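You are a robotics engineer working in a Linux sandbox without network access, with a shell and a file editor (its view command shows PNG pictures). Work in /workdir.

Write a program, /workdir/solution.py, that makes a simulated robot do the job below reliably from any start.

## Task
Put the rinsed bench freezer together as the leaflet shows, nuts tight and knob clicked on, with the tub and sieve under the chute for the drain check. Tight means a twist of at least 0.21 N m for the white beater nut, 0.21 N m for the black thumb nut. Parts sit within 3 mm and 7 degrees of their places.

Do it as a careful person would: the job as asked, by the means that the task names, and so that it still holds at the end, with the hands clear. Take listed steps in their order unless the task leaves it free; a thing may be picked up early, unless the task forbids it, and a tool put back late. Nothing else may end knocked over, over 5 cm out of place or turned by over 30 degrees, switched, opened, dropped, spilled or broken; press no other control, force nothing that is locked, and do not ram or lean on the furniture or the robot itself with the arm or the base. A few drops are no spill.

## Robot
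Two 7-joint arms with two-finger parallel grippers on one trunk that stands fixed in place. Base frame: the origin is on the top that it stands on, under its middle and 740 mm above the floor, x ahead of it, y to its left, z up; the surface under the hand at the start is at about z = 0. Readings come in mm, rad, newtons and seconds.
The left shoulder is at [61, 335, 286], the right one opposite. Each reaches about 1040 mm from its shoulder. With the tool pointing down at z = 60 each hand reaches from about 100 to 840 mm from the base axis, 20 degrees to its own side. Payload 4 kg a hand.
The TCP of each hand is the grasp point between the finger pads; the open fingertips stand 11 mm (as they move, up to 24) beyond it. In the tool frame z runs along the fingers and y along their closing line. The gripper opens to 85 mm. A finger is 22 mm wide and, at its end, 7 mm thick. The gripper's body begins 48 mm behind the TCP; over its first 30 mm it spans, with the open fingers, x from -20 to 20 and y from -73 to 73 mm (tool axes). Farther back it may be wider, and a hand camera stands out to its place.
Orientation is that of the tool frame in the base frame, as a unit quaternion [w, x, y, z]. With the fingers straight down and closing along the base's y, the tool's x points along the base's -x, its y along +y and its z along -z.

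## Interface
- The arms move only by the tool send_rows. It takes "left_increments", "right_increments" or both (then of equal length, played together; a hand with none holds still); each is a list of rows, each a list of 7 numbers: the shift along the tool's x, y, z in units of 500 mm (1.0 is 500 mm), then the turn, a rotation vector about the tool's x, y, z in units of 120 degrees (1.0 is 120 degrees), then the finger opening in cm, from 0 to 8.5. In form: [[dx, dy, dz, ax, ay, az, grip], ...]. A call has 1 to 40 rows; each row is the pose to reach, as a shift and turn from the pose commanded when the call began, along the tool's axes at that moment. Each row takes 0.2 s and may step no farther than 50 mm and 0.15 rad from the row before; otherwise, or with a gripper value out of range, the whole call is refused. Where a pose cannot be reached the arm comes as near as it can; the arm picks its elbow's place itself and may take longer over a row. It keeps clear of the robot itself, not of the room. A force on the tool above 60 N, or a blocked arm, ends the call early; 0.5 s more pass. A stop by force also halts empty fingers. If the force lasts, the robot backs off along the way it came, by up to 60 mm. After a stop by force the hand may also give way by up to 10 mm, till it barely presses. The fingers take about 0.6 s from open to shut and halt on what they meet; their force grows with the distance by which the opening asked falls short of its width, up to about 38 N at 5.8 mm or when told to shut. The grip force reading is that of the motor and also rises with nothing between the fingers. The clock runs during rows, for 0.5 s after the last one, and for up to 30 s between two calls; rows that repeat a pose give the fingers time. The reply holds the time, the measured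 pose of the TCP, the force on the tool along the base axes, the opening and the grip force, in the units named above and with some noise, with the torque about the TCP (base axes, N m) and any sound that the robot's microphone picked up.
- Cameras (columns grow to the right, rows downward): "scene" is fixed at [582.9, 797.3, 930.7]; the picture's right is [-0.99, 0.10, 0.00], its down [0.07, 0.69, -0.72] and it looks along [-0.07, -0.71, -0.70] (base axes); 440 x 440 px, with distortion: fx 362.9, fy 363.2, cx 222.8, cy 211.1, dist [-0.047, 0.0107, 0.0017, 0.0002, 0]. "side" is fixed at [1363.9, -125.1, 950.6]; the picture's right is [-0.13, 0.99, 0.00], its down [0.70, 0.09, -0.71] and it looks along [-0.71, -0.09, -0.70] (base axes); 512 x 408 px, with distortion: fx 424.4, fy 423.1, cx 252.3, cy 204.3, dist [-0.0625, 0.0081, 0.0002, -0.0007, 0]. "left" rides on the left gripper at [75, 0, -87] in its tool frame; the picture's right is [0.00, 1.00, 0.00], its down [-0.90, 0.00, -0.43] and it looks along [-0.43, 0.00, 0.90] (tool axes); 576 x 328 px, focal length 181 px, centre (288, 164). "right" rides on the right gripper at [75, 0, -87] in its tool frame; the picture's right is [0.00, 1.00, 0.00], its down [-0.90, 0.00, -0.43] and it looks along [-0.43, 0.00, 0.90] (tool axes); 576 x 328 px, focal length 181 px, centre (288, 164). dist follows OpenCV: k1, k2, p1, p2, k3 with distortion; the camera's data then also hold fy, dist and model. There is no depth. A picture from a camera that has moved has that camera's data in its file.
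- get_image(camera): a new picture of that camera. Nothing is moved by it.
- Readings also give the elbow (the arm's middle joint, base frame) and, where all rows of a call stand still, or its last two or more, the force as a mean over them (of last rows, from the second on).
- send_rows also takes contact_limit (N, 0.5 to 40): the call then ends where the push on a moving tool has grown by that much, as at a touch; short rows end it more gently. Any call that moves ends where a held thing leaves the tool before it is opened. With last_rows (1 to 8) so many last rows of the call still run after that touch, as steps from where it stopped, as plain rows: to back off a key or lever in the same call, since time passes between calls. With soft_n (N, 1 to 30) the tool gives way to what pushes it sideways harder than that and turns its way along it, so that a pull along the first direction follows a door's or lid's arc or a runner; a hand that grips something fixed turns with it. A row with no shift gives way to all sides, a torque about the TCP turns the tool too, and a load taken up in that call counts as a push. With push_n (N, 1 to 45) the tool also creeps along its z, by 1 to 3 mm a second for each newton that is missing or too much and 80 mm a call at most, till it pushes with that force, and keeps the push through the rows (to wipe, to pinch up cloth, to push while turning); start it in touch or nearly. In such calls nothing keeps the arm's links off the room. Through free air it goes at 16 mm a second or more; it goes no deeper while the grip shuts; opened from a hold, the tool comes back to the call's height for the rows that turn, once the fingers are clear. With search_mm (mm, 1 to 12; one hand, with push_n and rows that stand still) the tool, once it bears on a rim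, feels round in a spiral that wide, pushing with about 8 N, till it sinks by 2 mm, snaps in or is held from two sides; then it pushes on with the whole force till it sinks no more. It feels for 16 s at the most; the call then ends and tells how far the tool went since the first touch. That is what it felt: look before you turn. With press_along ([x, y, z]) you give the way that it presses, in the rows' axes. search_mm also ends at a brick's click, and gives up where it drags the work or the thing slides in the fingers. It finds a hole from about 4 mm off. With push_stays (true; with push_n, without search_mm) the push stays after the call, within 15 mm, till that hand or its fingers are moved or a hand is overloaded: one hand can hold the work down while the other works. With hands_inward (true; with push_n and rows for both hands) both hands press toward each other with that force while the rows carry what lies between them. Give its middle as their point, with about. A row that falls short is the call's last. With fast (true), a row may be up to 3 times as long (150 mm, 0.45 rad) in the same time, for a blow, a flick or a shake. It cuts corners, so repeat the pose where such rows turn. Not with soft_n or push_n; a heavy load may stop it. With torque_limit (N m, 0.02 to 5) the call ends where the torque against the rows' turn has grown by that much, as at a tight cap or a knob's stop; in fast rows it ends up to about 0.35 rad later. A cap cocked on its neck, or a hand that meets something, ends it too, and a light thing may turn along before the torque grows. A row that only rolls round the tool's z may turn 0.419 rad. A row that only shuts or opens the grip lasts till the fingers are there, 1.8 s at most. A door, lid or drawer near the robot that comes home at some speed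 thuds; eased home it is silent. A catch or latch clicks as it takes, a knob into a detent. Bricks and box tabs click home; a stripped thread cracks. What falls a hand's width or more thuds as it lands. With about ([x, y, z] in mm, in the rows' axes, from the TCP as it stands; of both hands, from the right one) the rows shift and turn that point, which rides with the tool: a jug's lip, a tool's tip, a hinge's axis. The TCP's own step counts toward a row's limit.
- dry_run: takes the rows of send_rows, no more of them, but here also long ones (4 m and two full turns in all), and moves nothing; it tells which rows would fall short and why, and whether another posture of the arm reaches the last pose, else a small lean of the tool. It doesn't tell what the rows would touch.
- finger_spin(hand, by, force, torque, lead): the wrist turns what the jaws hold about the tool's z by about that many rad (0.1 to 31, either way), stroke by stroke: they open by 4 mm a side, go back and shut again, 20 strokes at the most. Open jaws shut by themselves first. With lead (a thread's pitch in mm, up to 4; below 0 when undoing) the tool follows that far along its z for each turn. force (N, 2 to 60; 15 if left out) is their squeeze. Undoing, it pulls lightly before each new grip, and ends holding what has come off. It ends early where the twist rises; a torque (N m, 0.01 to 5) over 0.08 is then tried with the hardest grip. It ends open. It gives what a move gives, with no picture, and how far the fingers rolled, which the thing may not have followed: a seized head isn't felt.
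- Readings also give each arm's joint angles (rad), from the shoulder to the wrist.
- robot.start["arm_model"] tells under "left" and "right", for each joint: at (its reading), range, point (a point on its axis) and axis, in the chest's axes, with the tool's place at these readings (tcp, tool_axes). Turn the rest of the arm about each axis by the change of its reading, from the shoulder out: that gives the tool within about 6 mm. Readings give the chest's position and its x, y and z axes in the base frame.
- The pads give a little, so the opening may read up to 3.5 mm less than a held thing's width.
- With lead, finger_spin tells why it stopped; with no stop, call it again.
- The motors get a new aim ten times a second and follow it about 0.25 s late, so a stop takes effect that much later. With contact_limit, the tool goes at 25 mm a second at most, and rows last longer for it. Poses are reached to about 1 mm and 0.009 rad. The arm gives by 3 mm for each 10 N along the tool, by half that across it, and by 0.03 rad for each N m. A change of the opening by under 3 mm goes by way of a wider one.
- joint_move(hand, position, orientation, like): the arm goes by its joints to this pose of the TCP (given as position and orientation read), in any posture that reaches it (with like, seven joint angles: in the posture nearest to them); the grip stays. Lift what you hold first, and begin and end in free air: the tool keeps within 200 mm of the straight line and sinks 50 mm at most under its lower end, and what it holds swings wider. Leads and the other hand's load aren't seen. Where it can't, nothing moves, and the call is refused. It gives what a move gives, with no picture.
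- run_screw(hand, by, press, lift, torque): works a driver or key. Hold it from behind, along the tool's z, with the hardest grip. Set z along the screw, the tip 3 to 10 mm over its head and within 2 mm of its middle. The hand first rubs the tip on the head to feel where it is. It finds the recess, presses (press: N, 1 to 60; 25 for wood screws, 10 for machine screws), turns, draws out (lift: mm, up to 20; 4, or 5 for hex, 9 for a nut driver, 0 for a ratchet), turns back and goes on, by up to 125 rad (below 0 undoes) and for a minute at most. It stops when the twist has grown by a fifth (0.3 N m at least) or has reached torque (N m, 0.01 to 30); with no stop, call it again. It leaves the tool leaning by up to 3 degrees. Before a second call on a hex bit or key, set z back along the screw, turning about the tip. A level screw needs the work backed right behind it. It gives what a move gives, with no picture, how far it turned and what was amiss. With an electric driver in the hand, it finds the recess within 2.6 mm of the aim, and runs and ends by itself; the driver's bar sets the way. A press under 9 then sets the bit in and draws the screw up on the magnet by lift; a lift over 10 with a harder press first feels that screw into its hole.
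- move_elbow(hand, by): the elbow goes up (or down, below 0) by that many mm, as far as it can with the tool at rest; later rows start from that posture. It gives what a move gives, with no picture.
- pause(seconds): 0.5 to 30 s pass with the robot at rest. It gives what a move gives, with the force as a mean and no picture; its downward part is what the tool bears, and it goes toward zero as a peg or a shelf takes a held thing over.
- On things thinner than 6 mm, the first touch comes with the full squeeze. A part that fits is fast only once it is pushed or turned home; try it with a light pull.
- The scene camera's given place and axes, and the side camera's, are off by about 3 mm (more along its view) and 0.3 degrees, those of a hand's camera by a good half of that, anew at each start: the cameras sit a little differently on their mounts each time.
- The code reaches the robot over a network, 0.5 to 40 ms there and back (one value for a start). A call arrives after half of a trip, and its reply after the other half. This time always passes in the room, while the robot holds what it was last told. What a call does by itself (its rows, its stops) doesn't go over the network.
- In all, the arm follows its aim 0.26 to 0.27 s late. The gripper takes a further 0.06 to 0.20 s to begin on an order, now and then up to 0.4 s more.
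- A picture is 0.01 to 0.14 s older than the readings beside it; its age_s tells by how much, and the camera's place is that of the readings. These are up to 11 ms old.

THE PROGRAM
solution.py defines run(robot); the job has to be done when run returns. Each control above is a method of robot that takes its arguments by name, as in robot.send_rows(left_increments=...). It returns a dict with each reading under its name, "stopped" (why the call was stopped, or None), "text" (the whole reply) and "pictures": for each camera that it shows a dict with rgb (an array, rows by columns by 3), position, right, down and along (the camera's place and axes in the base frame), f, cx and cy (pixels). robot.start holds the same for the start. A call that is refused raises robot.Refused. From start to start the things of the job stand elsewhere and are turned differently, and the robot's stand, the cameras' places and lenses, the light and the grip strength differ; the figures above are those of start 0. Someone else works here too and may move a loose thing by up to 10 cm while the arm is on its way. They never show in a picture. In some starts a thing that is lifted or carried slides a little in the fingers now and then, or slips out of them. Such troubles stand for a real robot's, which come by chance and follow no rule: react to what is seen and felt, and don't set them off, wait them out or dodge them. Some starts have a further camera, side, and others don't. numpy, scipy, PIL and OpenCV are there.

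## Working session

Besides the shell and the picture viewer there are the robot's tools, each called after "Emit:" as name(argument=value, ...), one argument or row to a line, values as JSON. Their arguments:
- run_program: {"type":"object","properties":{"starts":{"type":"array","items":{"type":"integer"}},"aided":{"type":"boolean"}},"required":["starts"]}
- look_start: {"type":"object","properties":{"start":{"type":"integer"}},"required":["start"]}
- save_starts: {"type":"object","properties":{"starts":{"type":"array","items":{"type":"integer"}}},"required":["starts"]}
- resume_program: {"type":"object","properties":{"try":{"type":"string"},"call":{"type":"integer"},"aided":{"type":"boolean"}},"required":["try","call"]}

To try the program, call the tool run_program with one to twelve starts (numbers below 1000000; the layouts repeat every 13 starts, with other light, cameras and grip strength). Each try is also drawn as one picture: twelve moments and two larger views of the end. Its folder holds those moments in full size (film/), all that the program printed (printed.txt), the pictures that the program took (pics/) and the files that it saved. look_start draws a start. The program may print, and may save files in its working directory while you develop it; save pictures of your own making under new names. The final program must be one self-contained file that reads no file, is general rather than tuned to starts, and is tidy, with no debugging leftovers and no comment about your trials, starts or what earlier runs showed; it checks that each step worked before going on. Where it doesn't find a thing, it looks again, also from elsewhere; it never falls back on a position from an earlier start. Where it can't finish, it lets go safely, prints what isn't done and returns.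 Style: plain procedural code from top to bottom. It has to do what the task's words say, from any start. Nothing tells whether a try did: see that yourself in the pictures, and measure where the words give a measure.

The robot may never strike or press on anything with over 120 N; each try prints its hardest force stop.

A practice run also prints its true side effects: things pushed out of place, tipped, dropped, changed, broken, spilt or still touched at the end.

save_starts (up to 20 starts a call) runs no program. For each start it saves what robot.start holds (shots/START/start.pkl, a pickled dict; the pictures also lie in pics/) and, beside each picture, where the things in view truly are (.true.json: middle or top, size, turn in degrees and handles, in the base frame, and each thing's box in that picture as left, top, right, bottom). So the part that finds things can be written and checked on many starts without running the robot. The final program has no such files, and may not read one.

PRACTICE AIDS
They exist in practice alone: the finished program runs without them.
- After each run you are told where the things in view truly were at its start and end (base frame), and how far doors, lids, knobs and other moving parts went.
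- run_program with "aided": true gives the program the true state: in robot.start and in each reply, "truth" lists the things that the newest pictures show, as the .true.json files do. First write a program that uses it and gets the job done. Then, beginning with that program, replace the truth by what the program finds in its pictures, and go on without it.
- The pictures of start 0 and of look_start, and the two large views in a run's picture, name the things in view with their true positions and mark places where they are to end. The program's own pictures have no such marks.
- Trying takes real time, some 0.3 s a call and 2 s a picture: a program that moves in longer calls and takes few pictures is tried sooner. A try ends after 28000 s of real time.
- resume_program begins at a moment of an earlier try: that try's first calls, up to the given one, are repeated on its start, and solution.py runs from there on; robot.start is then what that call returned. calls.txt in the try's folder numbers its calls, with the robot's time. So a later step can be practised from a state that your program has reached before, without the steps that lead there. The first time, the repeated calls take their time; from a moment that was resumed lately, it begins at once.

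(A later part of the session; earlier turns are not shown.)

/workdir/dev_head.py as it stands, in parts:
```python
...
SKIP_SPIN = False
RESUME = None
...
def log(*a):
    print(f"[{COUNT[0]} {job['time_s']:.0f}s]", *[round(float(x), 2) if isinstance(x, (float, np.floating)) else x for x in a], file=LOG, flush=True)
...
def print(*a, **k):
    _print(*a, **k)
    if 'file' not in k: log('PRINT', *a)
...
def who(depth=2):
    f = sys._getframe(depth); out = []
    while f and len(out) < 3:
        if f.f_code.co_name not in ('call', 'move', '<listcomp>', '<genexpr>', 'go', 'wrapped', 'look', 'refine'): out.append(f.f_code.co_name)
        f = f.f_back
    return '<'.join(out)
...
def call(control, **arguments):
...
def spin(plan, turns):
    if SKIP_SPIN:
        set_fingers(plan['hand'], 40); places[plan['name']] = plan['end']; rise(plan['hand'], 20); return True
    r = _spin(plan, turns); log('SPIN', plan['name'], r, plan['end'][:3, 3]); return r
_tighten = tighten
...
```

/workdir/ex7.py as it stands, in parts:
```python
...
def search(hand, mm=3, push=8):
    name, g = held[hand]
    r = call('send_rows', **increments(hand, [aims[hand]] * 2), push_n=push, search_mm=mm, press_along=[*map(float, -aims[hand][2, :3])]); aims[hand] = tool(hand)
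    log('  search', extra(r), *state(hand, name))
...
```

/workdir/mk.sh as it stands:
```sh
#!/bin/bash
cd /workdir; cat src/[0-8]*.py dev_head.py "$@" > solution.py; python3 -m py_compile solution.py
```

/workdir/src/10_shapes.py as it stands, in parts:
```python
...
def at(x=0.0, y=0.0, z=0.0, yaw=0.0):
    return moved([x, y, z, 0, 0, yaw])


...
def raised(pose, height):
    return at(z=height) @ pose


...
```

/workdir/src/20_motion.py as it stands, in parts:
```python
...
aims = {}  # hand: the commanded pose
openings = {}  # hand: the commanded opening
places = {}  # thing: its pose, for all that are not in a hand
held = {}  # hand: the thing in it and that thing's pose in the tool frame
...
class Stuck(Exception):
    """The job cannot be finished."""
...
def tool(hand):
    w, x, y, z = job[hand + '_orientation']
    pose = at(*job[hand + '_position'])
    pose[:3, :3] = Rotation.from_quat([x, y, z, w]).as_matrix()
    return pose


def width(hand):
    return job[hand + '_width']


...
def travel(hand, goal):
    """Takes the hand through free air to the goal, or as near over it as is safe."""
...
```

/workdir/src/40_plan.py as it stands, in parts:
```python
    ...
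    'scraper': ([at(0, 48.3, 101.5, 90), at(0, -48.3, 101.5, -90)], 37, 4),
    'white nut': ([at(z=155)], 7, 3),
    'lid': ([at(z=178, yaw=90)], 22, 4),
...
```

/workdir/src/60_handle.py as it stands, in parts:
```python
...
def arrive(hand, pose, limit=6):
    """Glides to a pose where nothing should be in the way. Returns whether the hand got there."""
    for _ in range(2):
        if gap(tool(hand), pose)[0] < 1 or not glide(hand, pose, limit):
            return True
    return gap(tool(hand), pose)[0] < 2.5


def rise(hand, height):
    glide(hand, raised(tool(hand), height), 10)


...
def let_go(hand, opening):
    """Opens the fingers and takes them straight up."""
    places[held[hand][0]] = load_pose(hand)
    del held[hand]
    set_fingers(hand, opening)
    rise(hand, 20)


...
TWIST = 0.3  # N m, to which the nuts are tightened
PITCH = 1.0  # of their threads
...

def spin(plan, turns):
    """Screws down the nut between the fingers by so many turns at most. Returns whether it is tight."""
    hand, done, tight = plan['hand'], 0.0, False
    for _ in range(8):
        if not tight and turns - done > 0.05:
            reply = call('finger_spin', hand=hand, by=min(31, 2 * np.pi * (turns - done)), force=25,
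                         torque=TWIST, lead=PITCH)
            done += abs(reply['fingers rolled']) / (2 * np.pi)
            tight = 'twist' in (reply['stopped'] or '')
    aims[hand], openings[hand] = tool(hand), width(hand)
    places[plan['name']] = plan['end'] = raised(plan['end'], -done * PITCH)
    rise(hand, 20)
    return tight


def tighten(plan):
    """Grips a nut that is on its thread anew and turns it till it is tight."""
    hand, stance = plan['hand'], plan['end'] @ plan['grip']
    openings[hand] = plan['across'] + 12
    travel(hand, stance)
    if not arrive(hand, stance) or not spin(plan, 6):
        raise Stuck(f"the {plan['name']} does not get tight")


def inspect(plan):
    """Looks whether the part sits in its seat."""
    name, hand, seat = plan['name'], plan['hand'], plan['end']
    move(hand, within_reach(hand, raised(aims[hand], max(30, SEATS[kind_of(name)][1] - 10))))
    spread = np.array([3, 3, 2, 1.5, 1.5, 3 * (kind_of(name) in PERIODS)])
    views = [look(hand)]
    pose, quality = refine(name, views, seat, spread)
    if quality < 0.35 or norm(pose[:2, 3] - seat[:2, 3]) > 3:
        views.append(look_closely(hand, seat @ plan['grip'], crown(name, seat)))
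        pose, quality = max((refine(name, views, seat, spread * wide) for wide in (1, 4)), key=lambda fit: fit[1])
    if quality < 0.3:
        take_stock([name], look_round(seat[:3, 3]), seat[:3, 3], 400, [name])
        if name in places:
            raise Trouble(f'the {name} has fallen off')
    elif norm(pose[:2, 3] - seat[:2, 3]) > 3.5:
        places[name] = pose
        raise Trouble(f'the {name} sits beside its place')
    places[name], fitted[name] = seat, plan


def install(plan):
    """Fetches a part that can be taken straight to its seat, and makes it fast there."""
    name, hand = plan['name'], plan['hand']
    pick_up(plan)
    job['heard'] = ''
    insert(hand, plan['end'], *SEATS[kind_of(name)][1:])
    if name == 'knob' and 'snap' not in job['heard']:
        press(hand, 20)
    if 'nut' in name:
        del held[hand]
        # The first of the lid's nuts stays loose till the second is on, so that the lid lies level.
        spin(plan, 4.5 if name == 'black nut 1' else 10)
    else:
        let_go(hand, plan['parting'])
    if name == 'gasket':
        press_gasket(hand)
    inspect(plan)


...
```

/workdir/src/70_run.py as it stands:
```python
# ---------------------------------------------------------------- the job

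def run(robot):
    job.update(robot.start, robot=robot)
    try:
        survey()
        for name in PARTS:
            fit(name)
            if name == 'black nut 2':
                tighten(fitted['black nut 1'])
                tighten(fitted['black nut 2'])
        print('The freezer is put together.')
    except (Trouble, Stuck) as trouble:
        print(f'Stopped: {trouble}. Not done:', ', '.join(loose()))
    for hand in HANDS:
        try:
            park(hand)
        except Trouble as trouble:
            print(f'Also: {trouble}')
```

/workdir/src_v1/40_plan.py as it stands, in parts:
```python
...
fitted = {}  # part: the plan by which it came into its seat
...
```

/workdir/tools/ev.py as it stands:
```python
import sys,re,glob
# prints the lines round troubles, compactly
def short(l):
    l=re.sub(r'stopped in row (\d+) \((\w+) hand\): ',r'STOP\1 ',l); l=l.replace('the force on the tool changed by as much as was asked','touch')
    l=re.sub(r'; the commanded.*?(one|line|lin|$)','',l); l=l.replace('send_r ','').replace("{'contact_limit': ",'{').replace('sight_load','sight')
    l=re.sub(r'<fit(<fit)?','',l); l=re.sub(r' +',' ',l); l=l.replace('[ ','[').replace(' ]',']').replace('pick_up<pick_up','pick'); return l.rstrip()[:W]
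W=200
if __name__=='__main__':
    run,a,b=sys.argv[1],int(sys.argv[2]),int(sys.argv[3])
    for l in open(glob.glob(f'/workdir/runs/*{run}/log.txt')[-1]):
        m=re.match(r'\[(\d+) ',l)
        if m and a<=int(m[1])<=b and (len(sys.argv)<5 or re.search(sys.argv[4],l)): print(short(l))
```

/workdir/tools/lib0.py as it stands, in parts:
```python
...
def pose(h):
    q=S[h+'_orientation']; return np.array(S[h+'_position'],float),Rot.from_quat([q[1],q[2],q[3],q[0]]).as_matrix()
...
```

```bash
cd /workdir && python3 - <<'EOF'
import re
for l in open('/workdir/runs/023_start10/log.txt'):
    if re.search('finger|SPIN|draw_out|tighten|nut.*inspect',l): print(re.sub(r' +',' ',l).rstrip()[:330])
EOF
```

```text
[66 137s] . set_fingers<pick_up<pick_up r send_r [ 299.4 -479.2 28.6] w 8.8 F [-0.1 0.4 0.5]
[67 139s] . glide<arrive<draw_out r send_r {'contact_limit': 6} [ 297.8 -519.1 29. ] w 8.8 F [ 0.4 -0.3 -0.3] load [ -38.8 -199.1 0.5] t0
[76 151s] . set_fingers<let_go<install r send_r [ 355. -322.4 200.3] w 17.2 F [-0.2 -0.6 -0.2]
[96 181s] . set_fingers<pick_up<pick_up r send_r [ 525.4 -358.6 27.1] w 23.1 F [ 0.4 -0.2 0. ]
[104 197s] . set_fingers<let_go<install r send_r [ 352.9 -250.3 121. ] w 32.4 F [ 0. -0.4 -0.1]
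[115 212s] . set_fingers<pick_up<pick_up r send_r [ 488.5 -470.4 57.2] w 26.4 F [-0.8 0.5 1.2]
[125 245s] . set_fingers<let_go<install r send_r [ 355.4 -251.2 155.1] w 35.4 F [0. 0.2 0.4]
[136 263s] . set_fingers<pick_up<pick_up r send_r [ 586.1 -623.4 82.1] w 12.3 F [ 0.2 -0.4 0.4]
[143 284s] . set_fingers<let_go<install r send_r [ 354.8 -296.4 175. ] w 17.6 F [-1.2 0.1 -0.8]
[154 302s] . set_fingers<pick_up<pick_up r send_r [ 586.1 -569.4 80.8] w 12.1 F [1.2 0.2 1.3]
[161 319s] . set_fingers<let_go<install r send_r [ 354.9 -202.6 173.9] w 17.6 F [ 0. -0.2 0.9]
[171 332s] . set_fingers<pick_up<pick_up r send_r [ 629.1 -227.8 27.2] w 26.0 F [0.2 0.2 0.4]
[178 404s] . spin<spin<install r finger {'by': 31, 'torque': 0.3} [ 354.9 -250.3 181.4] w 38.6 F [-0.7 0.6 -0.1] fingers rolled: 15.882 / strokes: 6
[179 464s] . spin<spin<install r finger {'by': 31, 'torque': 0.3} [ 355.1 -250. 180. ] w 38.6 F [ 0.3 0.1 -1. ] fingers rolled: 12.566 / strokes: 5
[180 527s] . spin<spin<install r finger {'by': 31, 'torque': 0.3} [ 355.1 -250.1 178.5] w 38.6 F [ 0.2 -0.2 -0.4] the twist at the wrist rose to the torque asked for fingers rolled: 9.634 / strokes: 6
[181 528s] SPIN white nut True [ 355.3 -249.5 148.9]
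[184 530s] FIT white nut inspect<install<fit [ 0. 0.4 1.9 0.3 0.4 -0. ] 0.61 TRUE-est [-0.3 -0.5 1.1] tilt 0
[191 540s] . set_fingers<pick_up<pick_up r send_r [ 367. -724.4 30.7] w 40.1 F [-0.5 0.4 -0.6]
[206 562s] . set_fingers<let_go<install r send_r [ 319.7 -246.9 208.5] w 51.5 F [-0.3 0.3 -0.6]
[217 578s] . set_fingers<pick_up<pick_up r send_r [281.9 79. 27.8] w 25.7 F [-0.2 -0.4 -0.2]
[224 654s] . spin<spin<install r finger {'by': 28.274333882308138, 'torque': 0.3} [ 375. -158.8 216.9] w 39.8 F [-0.6 0.5 0.5] fingers rolled: 15.359 / strokes: 6
[225 714s] . spin<spin<install r finger {'by': 12.915333882308138, 'torque': 0.3} [ 374.5 -159.4 215. ] w 38.8 F [-0.8 0.4 -0.5] fingers rolled: 12.566 / strokes: 5
[226 726s] . spin<spin<install r finger {'by': 0.3493338823081347, 'torque': 0.3} [ 375. -159.7 215.3] w 39.5 F [0.8 0.9 0. ] fingers rolled: 0.349 / strokes: 1
[227 728s] SPIN black nut 1 False [ 374.9 -158.5 186. ]
[230 729s] FIT black nut 1 inspect<install<fit [ 0.5 0.3 -1.7 -0.6 0.5 0. ] 0.6 TRUE-est [ 0.1 -0.5 0. ] tilt 0
[237 742s] . set_fingers<pick_up<pick_up r send_r [639.8 91.4 26.8] w 25.7 F [ 0.1 0.1 -0.4]
[244 818s] . spin<spin<install r finger {'by': 31, 'torque': 0.3} [ 375.3 -341.1 214.7] w 38.4 F [-0.2 -0.2 0.5] fingers rolled: 15.359 / strokes: 6
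[245 877s] . spin<spin<install r finger {'by': 31, 'torque': 0.3} [ 374.9 -340.8 211.6] w 38.4 F [ 0.3 -0.5 -0.8] fingers rolled: 12.566 / strokes: 5
[246 944s] . spin<spin<install r finger {'by': 31, 'torque': 0.3} [ 375.7 -341.2 208. ] w 38.4 F [ 0. 0.6 -0.5] the twist at the wrist rose to the torque asked for fingers rolled: 10.786 / strokes: 6
[247 945s] SPIN black nut 2 True [ 375.1 -340.5 184.3]
[250 947s] FIT black nut 2 inspect<install<fit [ 0.9 -0.1 -0.7 -0. -0.2 0. ] 0.57 TRUE-est [ -0.1 181.5 1.7] tilt 0
[251 949s] . travel<tighten<tighten r send_r [ 372.6 -158.3 241.3] w 39.6 F [ 0. -0.2 0. ]
[252 950s] . glide<arrive<tighten r send_r {'contact_limit': 6} [ 374.9 -158.4 214.6] w 39.6 F [1.2 0.2 0.4]
[253 1004s] . spin<spin<tighten r finger {'by': 31, 'torque': 0.3} [ 375.3 -159. 212.5] w 38.7 F [0.4 0.4 0.8] the twist at the wrist rose to the torque asked for fingers rolled: 9.285 / strokes: 6
[254 1006s] SPIN black nut 1 True [ 374.9 -158.5 184.5]
[255 1008s] . travel<tighten<tighten r send_r [ 374.8 -340.6 240.1] w 38.7 F [ 0.2 -0.2 0.4]
[256 1009s] . glide<arrive<tighten r send_r {'contact_limit': 6} [ 375.4 -340.2 211.5] w 38.7 F [ 0. -0.3 -1. ]
[257 1022s] . spin<spin<tighten r finger {'by': 31, 'torque': 0.3} [ 375.5 -341. 211.7] w 41.0 F [ 0. 0.5 -0.3] the twist at the wrist rose to the torque asked for fingers rolled: 0.192 / strokes: 2
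[258 1023s] SPIN black nut 2 True [ 375.1 -340.5 184.3]
[265 1033s] . set_fingers<pick_up<pick_up r send_r [271.5 -40.3 51. ] w 56.0 F [-0.3 0.4 0. ]
[272 1044s] . set_fingers<let_go<install r send_r [ 318.2 -249.5 237.1] w 66.1 F [ 0.5 0. -0.2]
[283 1060s] . set_fingers<pick_up<pick_up r send_r [382. 141.8 34.6] w 12.0 F [-0.5 0.1 1.1]
[290 1072s] . set_fingers<let_go<install r send_r [ 317.6 -249.5 252.6] w 17.3 F [ 0.2 -0.4 -0.4]
[301 1085s] . set_fingers<pick_up<pick_up r send_r [293.4 257.5 35.7] w 17.6 F [-0.5 0. -0.4]
[308 1096s] . set_fingers<let_go<install r send_r [ 320.6 -248.8 273.6] w 26.5 F [ 0.1 0.9 -0.3]
[319 1110s] . set_fingers<pick_up<pick_up r send_r [ 586.6 -503. 108.8] w 12.0 F [ 0. -0.2 0.6]
[332 1134s] . set_fingers<let_go<install r send_r [ 469.8 -249.7 190.6] w 18.5 F [ 0.2 0. -0.2]
[343 1151s] . set_fingers<pick_up<pick_up r send_r [500.8 238. 30.7] w 27.4 F [-0.2 -1.2 0. ]
[350 1163s] . set_fingers<let_go<install r send_r [ 470.8 -248.9 208.7] w 35.8 F [-0.2 0. -0.1]
[361 1176s] . set_fingers<pick_up<pick_up r send_r [504.1 -90.5 35.4] w 2.7 F [ 1.3 -0.2 -0.6]
[370 1195s] . set_fingers<let_go<install r send_r [ 548.6 -190. 38.8] w 11.9 F [ 0.5 -0.3 0.6]
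[381 1206s] . set_fingers<pick_up<pick_up r send_r [570.8 10.8 60.6] w 5.9 F [-0.6 0.5 1.7]
[390 1218s] . set_fingers<let_go<install r send_r [ 547.6 -294.4 67.8] w 13.8 F [0. 0.6 0.4]
[401 1234s] . set_fingers<pick_up<pick_up r send_r [418. 40.7 43.9] w 14.0 F [ 0.2 0.4 -0.2]
[410 1246s] . set_fingers<let_go<install r send_r [ 546.7 -181.5 77.6] w 22.4 F [-0.4 0.7 -0.2]
[421 1262s] . set_fingers<pick_up<pick_up r send_r [506.7 138.3 33.3] w 46.0 F [-0.6 0. -0.3]
[430 1278s] . set_fingers<let_go<install r send_r [ 512. -250.3 105.2] w 55.2 F [-0.7 0.5 -0.7]
```

View /workdir/runs/023_start10/film.png

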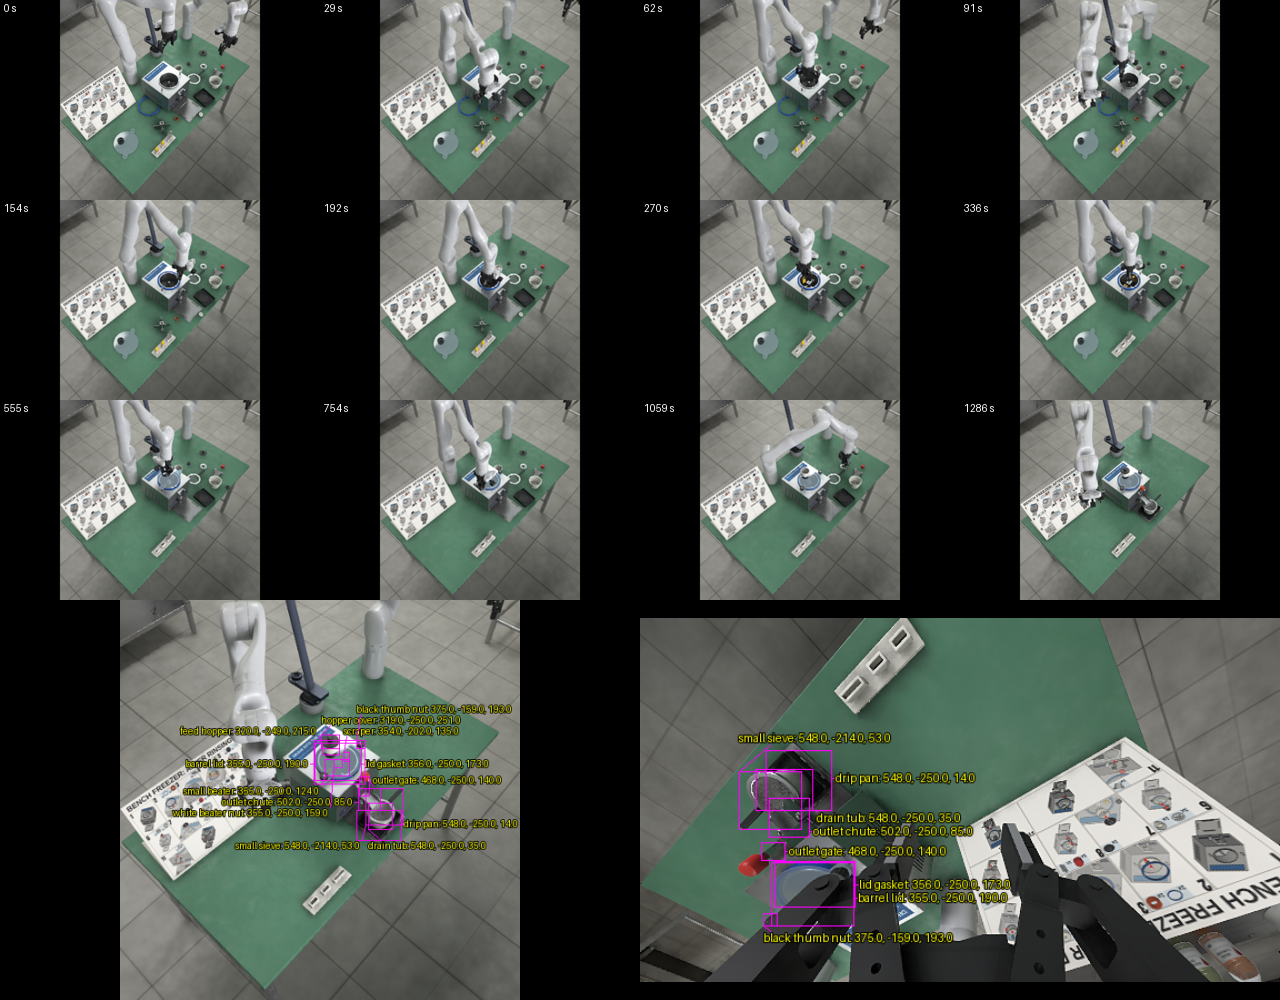

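```bash
cd /workdir && ls -l --time-style=full-iso runs/023_start10 | awk '{print $7,$9}' | sort | cut -c1-8,19- | tr '\n' ';'; echo; ls -l --time-style=full-iso runs/023_start10/pics | awk '{print $7}' | sort | sed -n '2p;$p'; python3 tools/ev.py 023_start10 0 500 'PRINT|press' ; python3 tools/ev.py 023_start10 190 208; python3 tools/ev.py 023_start10 320 333;  uptime
```

```text
 ;00:00:00 calls.txt;00:00:00 film.png;19:58:50 solution.py;20:01:00 state_58.pkl;20:02:05 state_89.pkl;20:02:36 state_108.pkl;20:03:24 state_129.pkl;20:04:02 state_147.pkl;20:04:34 state_165.pkl;20:09:10 state_184.pkl;20:10:04 state_210.pkl;20:13:04 state_230.pkl;20:17:39 state_250.pkl;20:20:13 state_276.pkl;20:20:42 state_294.pkl;20:21:04 state_312.pkl;20:21:40 state_336.pkl;20:22:04 state_354.pkl;20:22:38 state_374.pkl;20:23:01 state_394.pkl;20:23:25 state_414.pkl;20:23:53 pics;20:23:53 meta.pkl;20:23:53 printed.txt;20:23:53 state_434.pkl;20:23:56 log.txt;20:24:40 film;
00:00:00.000000000
00:00:00.000000000
[78 154s] . travel<press_gasket<install r [416.1 -214.1 220.5] w 0.1 F [0. 0.1 -0.2]
[79 156s] . glide<press_gasket<install r {8} [419.4 -213.1 201.8] w 0.1 F [0.1 -0.2 0.7] STOP1 touch
[80 158s] . glide<rise<press_gasket r {10} [419.7 -212.6 212.9] w 0.1 F [1.6 1. 0.4]
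[81 160s] . travel<press_gasket<install r [292.3 -210.4 221.8] w 0.1 F [0.4 -0.6 -0.1]
[82 161s] . glide<press_gasket<install r {8} [292.3 -212.5 201.7] w 0.1 F [0. -0.2 1.2] STOP1 touch
[83 162s] . glide<rise<press_gasket r {10} [291.4 -212.9 215.] w 0.1 F [0.3 -0.2 0.8]
[84 164s] . travel<press_gasket<install r [356.1 -326.9 239.6] w 0.1 F [0.2 0.4 -0.7]
[85 166s] . glide<press_gasket<install r {8} [353.6 -320.2 202.] w 0.1 F [-0.1 0.8 0.5] STOP1 touch
[86 168s] . glide<rise<press_gasket r {10} [354.8 -320.7 214.6] w 0.1 F [-0.3 -0.9 0.5]
[103 195s] . press<insert<install r {'push_n': 8, 'search_mm': 3} [352.9 -250.3 121.1] w 23.1 F [0.9 -0.7 1.1] load [0. -0.2 94.] t1 STOP2 it sank and bears again, or is held from two sides the right 
[124 244s] . press<insert<install r {'push_n': 8, 'search_mm': 3} [355.3 -251.2 155.1] w 26.4 F [-0.6 1.6 -2.4] load [0.2 0. 97.9] t0 STOP2 it sank and bears again, or is held from two sides the right
[142 283s] . press<insert<install r {'push_n': 8, 'search_mm': 3} [354.8 -296.4 175.1] w 12.3 F [-0.5 -0.3 0.] load [-0.5 -49.6 101.] t0 STOP2 it sank and bears again, or is held from two sides the ri
[160 318s] . press<insert<install r {'push_n': 8, 'search_mm': 3} [354.9 -202.6 174.] w 12.1 F [0.4 -0.3 1.2] load [-0.2 48.9 101.2] t1 STOP2 it sank and bears again, or is held from two sides the rig
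[223 590s] . press<insert<install r {'push_n': 8, 'search_mm': 3} [373.3 -160.1 219.3] w 25.7 F [0. 1.1 0.8] load [18.9 90. 191.5] t0 STOP2 it sank and bears again, or is held from two sides the right
[243 754s] . press<insert<install r {'push_n': 8, 'search_mm': 3} [375.4 -341.2 217.8] w 25.7 F [-0.6 -0.7 0.5] load [19.4 -91.8 191.] t0 STOP2 it sank and bears again, or is held from two sides the r
[429 1277s] . press<insert<install r {'push_n': 8, 'search_mm': 3} [512. -250.2 105.3] w 46.0 F [-0.6 1. -0.3] load [145.4 -0.5 72.2] t1 STOP2 it sank and bears again, or is held from two sides the ri
[434 1281s] PRINT The freezer is put together.
[190 539s] . glide<arrive<pick_up r {6} [367.4 -723.9 30.5] w 64.1 F [-0.5 0.2 -0.2]
[191 540s] . set_fingers<pick r [367. -724.4 30.7] w 40.1 F [-0.5 0.4 -0.6]
[192 542s] . glide<arrive<pick_up r {12} [367.7 -724.8 60.3] w 40.1 F [0.6 -0.1 -1.9] load [44. -457.5 29.6] t0
[193 546s] . travel<carry<insert r [316.4 -248.6 245.9] w 40.1 F [-0.2 0. -1.1] load [-2.5 0.2 215.] t0
[195 547s] FIT lid carry<insert<install [1.8 -0. -0.1 0.1 -2. 0.3] 0.45 TRUE-est [-2.4 -1.3 0.3] tilt 0 yaw -0
[196 548s] . glide<arrive<carry r {6} [318.9 -247.1 238.2] w 40.1 F [0.3 0.2 -1.3] load [0.4 -0.3 207.7] t0
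[197 549s] . glide<insert<install r {5} [319.1 -247.3 235.] w 40.1 F [0.1 -0.3 -2.1] load [0.3 -0.2 204.2] t0
[198 551s] . glide<insert<install r {3} [319.1 -246.7 229.8] w 40.1 F [0.3 -0.2 -0.8] load [0.7 -0. 199.4] t1 STOP9 touch
[199 552s] . glide<rise<insert r {10} [318.4 -246.7 235.8] w 40.1 F [-0.3 0.8 -0.9] load [-0.1 0.3 205.3] t0
[200 552s] . glide<insert<install r {5} [317.5 -247.4 235.3] w 40.1 F [0.4 0.2 -1.9] load [-1.2 -0.5 204.5] t0
[201 555s] . glide<insert<install r {3} [318.9 -247. 230.5] w 40.1 F [0.3 0.4 -0.4] load [0.2 0. 199.8] t0 STOP9 touch
[202 556s] . glide<rise<insert r {10} [318.4 -247.2 236.5] w 40.1 F [-0.4 0.1 -0.3] load [-0.3 -0.2 205.8] t0
[203 556s] . glide<insert<install r {5} [319.8 -246.9 235.1] w 40.1 F [-0.3 0.4 -1.8] load [1.1 0.1 204.4] t0
[204 559s] . glide<insert<install r {3} [320. -247.1 226.9] w 40.1 F [1.3 -1.8 -0.7] load [1.4 -0.3 196.3] t0
[205 560s] . glide<insert<install r {5} [320.5 -247.3 208.7] w 40.1 F [-0.1 -0.3 1.3] load [1.8 -0.5 178.] t0 STOP1 touch
[206 562s] . set_fingers<let_go<install r [319.7 -246.9 208.5] w 51.5 F [-0.3 0.3 -0.6]
[207 563s] . glide<rise<let_go r {10} [319. -247.3 229.9] w 51.5 F [0.5 0.5 -0.3]
[208 564s] . inspect<install r [319.6 -247.8 258.3] w 51.5 F [-0.3 -0.5 -0.7]
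[320 1112s] . glide<arrive<pick_up r {12} [586.2 -504.1 139.6] w 12.0 F [-0.6 0.8 -2.1] load [230.7 -254.4 38.8] t0
[321 1117s] . travel<carry<insert r [469.2 -250.5 268.] w 12.0 F [0.2 0.8 -1.9] load [114. -1.2 167.2] t0
[322 1118s] . glide<arrive<carry r {6} [468.4 -248.3 258.2] w 12.0 F [0.7 0.6 -2.1] load [113.1 1.1 157.4] t0
[323 1119s] . glide<insert<install r {5} [469.2 -249.5 256.2] w 12.0 F [0.7 -0.3 -2.1] load [114. -0.2 155.4] t0
[324 1122s] . glide<insert<install r {3} [467.2 -250. 249.1] w 12.0 F [1.1 0.5 -1.4] load [111.6 -0.3 148.3] t0 STOP11 touch
[325 1122s] . glide<rise<insert r {10} [467.5 -249.6 255.1] w 12.0 F [-0.7 0.1 -1.7] load [111.9 0.1 154.3] t0
[326 1123s] . glide<insert<install r {5} [468.3 -249.1 255.3] w 12.0 F [-0.1 0.4 -2.] load [112.7 0.6 154.5] t0
[327 1126s] . glide<insert<install r {3} [468.2 -249.5 248.6] w 12.0 F [0.5 -0.2 -1.8] load [112.8 -0.8 147.8] t0 STOP10 touch
[328 1127s] . glide<rise<insert r {10} [468.7 -248.9 255.7] w 12.0 F [0.1 -0.4 -1.7] load [113.4 -0.1 154.9] t0
[329 1128s] . glide<insert<install r {5} [468.9 -249.9 255.6] w 12.0 F [0.4 -0.4 -1.] load [113.7 0.2 154.8] t0
[330 1130s] . glide<insert<install r {3} [468.6 -249.9 246.8] w 12.0 F [-0.7 0. -1.5] load [113.2 -1.2 146.] t0
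[331 1133s] . glide<insert<install r {5} [469. -250.5 190.6] w 12.0 F [-0.5 -1.2 0.3] load [113.7 -1.1 89.8] t0 STOP2 touch
[332 1134s] . set_fingers<let_go<install r [469.8 -249.7 190.6] w 18.5 F [0.2 0. -0.2]
[333 1135s] . glide<rise<let_go r {10} [469.3 -249.1 210.9] w 18.5 F [0.5 0. -0.3]
 20:57:11 up  6:37,  0 users,  load average: 0.00, 0.00, 0.01
```

```bash
cd /workdir && for r in runs/015_*; do echo "$(basename $r) $(stat -c %y $r/solution.py | cut -c12-19) $(stat -c %y $r/log.txt | cut -c12-19) $(tail -1 $r/log.txt | cut -d']' -f1)"; done | sort -k2; sed -n 1,400p ex8.py | head -20
```

```text
015_start10 17:25:14 17:31:35 [156 247s
015_start8 17:25:14 18:34:53 [649 1973s
015_start4 17:25:15 17:37:40 [346 478s
015_start14 17:25:15 17:42:21 [454 701s
015_start9 17:25:38 17:40:32 [404 633s
015_start2 17:25:39 17:41:05 [405 620s
015_start6 17:25:39 17:41:06 [432 628s
015_start18 17:25:39 17:44:05 [527 804s
015_start16 17:26:02 17:44:44 [442 825s
015_start20 17:26:04 17:47:20 [596 976s
015_start12 17:26:06 17:38:57 [266 546s
015_start11 17:26:07 17:44:50 [443 837s
RESUME = ('015_start4', 56)
import re
def run(robot):
    job.update(robot.start, robot=robot)
    survey()
    hand='left'
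    park('right')
    for head in (20,-100):
      travel(hand, at(*shoulder(hand)[:2],200,head)@at(300)@DOWN)
      for roll in (0,90,170):
        print('head',head,'roll',roll,'columns r=70..270 step 20')
        for lean in (0,10,20,30,40):
          line=''
          for r in range(70,271,20):
            P=at(*shoulder(hand)[:2],27,head)@at(r)@moved([0,0,0,0,lean,0])@at(yaw=roll)@DOWN
            t=robot.dry_run(**increments(hand,[raised(P,120),raised(P,50),P]))['text']
            m=re.search(r'short: row ([0-9, ]+)',t)
            line+=' '+('A' if 'other arm' in t else 'B' if 'body' in t else 'S' if 'itself' in t else 'x' if 'short by' in t else 'o')+(m[1].replace(', ','').strip() if m else '')+('.' if strain(hand,P)>0 else ''); line+=' '*(-len(line)%7)
            if (lean,r,roll)==(20,90,0): print(t)
          print(f'{lean:4d}',line)
```

```bash
cd /workdir && python3 - <<'EOF'
p='src/60_handle.py'; s=open(p).read()
old=s[s.index("def spin(plan"):s.index("def inspect(")]
new='''def spin(plan, turns):
    """Turns the nut between the fingers by so many turns at most. Returns its turns and whether it is tight."""
    hand, way, done, tight = plan['hand'], np.sign(turns), 0.0, False
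    for _ in range(8):
        if not tight and abs(turns - done) > 0.1:
            reply = call('finger_spin', hand=hand, by=float(np.clip(2 * np.pi * (turns - done), -31, 31)), force=25,
                         torque=TWIST if way > 0 else 2 * TWIST, lead=float(way * PITCH))
            done += way * abs(reply['fingers rolled']) / (2 * np.pi)
            tight = 'twist' in (reply['stopped'] or '')
    aims[hand], openings[hand] = tool(hand), width(hand)
    places[plan['name']] = plan['end'] = raised(plan['end'], -done * PITCH)
    return done, tight


def screw_on(plan, turns):
    """Starts the held nut on its thread and runs it down; one that binds at once is backed off again."""
    del held[plan['hand']]
    for _ in range(3):
        done, tight = spin(plan, turns)
        if not tight or done > 3:
            return rise(plan['hand'], 20)
        spin(plan, -done - 0.3)
    raise Stuck(f"the {plan['name']} binds on its thread")


def tighten(*names):
    """Grips these nuts anew, one after the other, till none of them turns any further."""
    for _ in range(4):
        turned = 0
        for name in names:
            plan = fitted[name]
            hand, stance = plan['hand'], plan['end'] @ plan['grip']
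            openings[hand] = plan['across'] + 12
            travel(hand, stance)
            done, tight = spin(plan, 5) if arrive(hand, stance) else (0, False)
            rise(hand, 20)
            turned += done if tight else 1
        if turned < 0.15:
            return
    raise Stuck(f"the {' and the '.join(names)} did not get tight")


'''
s=s.replace(old,new)
s=s.replace('''        del held[hand]
        # The first of the lid's nuts stays loose till the second is on, so that the lid lies level.
        spin(plan, 4.5 if name == 'black nut 1' else 10)
''','''        # The first of the lid's nuts stays loose till the second is on, so that the lid lies level.
        screw_on(plan, 4.5 if name == 'black nut 1' else 9)
''')
open(p,'w').write(s)
p='src/70_run.py'; s=open(p).read()
s=s.replace('''            if name == 'black nut 2':
                tighten(fitted['black nut 1'])
                tighten(fitted['black nut 2'])
''','''            if name == 'white nut':
                tighten(name)
            elif name == 'black nut 2':
                tighten('black nut 1', name)
''')
open(p,'w').write(s)
p='src/40_plan.py'; s=open(p).read()
s=s.replace("'white nut': ([at(z=155)], 7, 3)","'white nut': ([at(z=155.5)], 6.5, 4)")
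open(p,'w').write(s)
p='dev_head.py'; s=open(p).read()
s=s.replace("places[plan['name']] = plan['end']; rise(plan['hand'], 20); return True","places[plan['name']] = plan['end']; return 4, True")
s=s.replace("""def tighten(plan):
    if not SKIP_SPIN and not (RESUME and 'hopper' in fitted): _tighten(plan)""","""def tighten(*names):
    if not SKIP_SPIN and not (RESUME and ('hopper' if len(names) > 1 else 'lid') in fitted): _tighten(*names)""")
s+='''_glide = glide
def glide(hand, pose, limit, step=48.0):
    before = aims[hand][:3, 3] - tool(hand)[:3, 3]
    r = _glide(hand, pose, limit, step)
    if not r: RES.append((who(), *before, *(tool(hand)[:3, 3] - pose[:3, 3]))); pickle.dump(RES, open('res.pkl', 'wb'))
    return r
RES = []
'''
s=s.replace("'<genexpr>', 'go', 'wrapped'","'<genexpr>', 'go', 'glide', 'wrapped'")
open(p,'w').write(s)
EOF
./mk.sh
```

```text
(no output)
```

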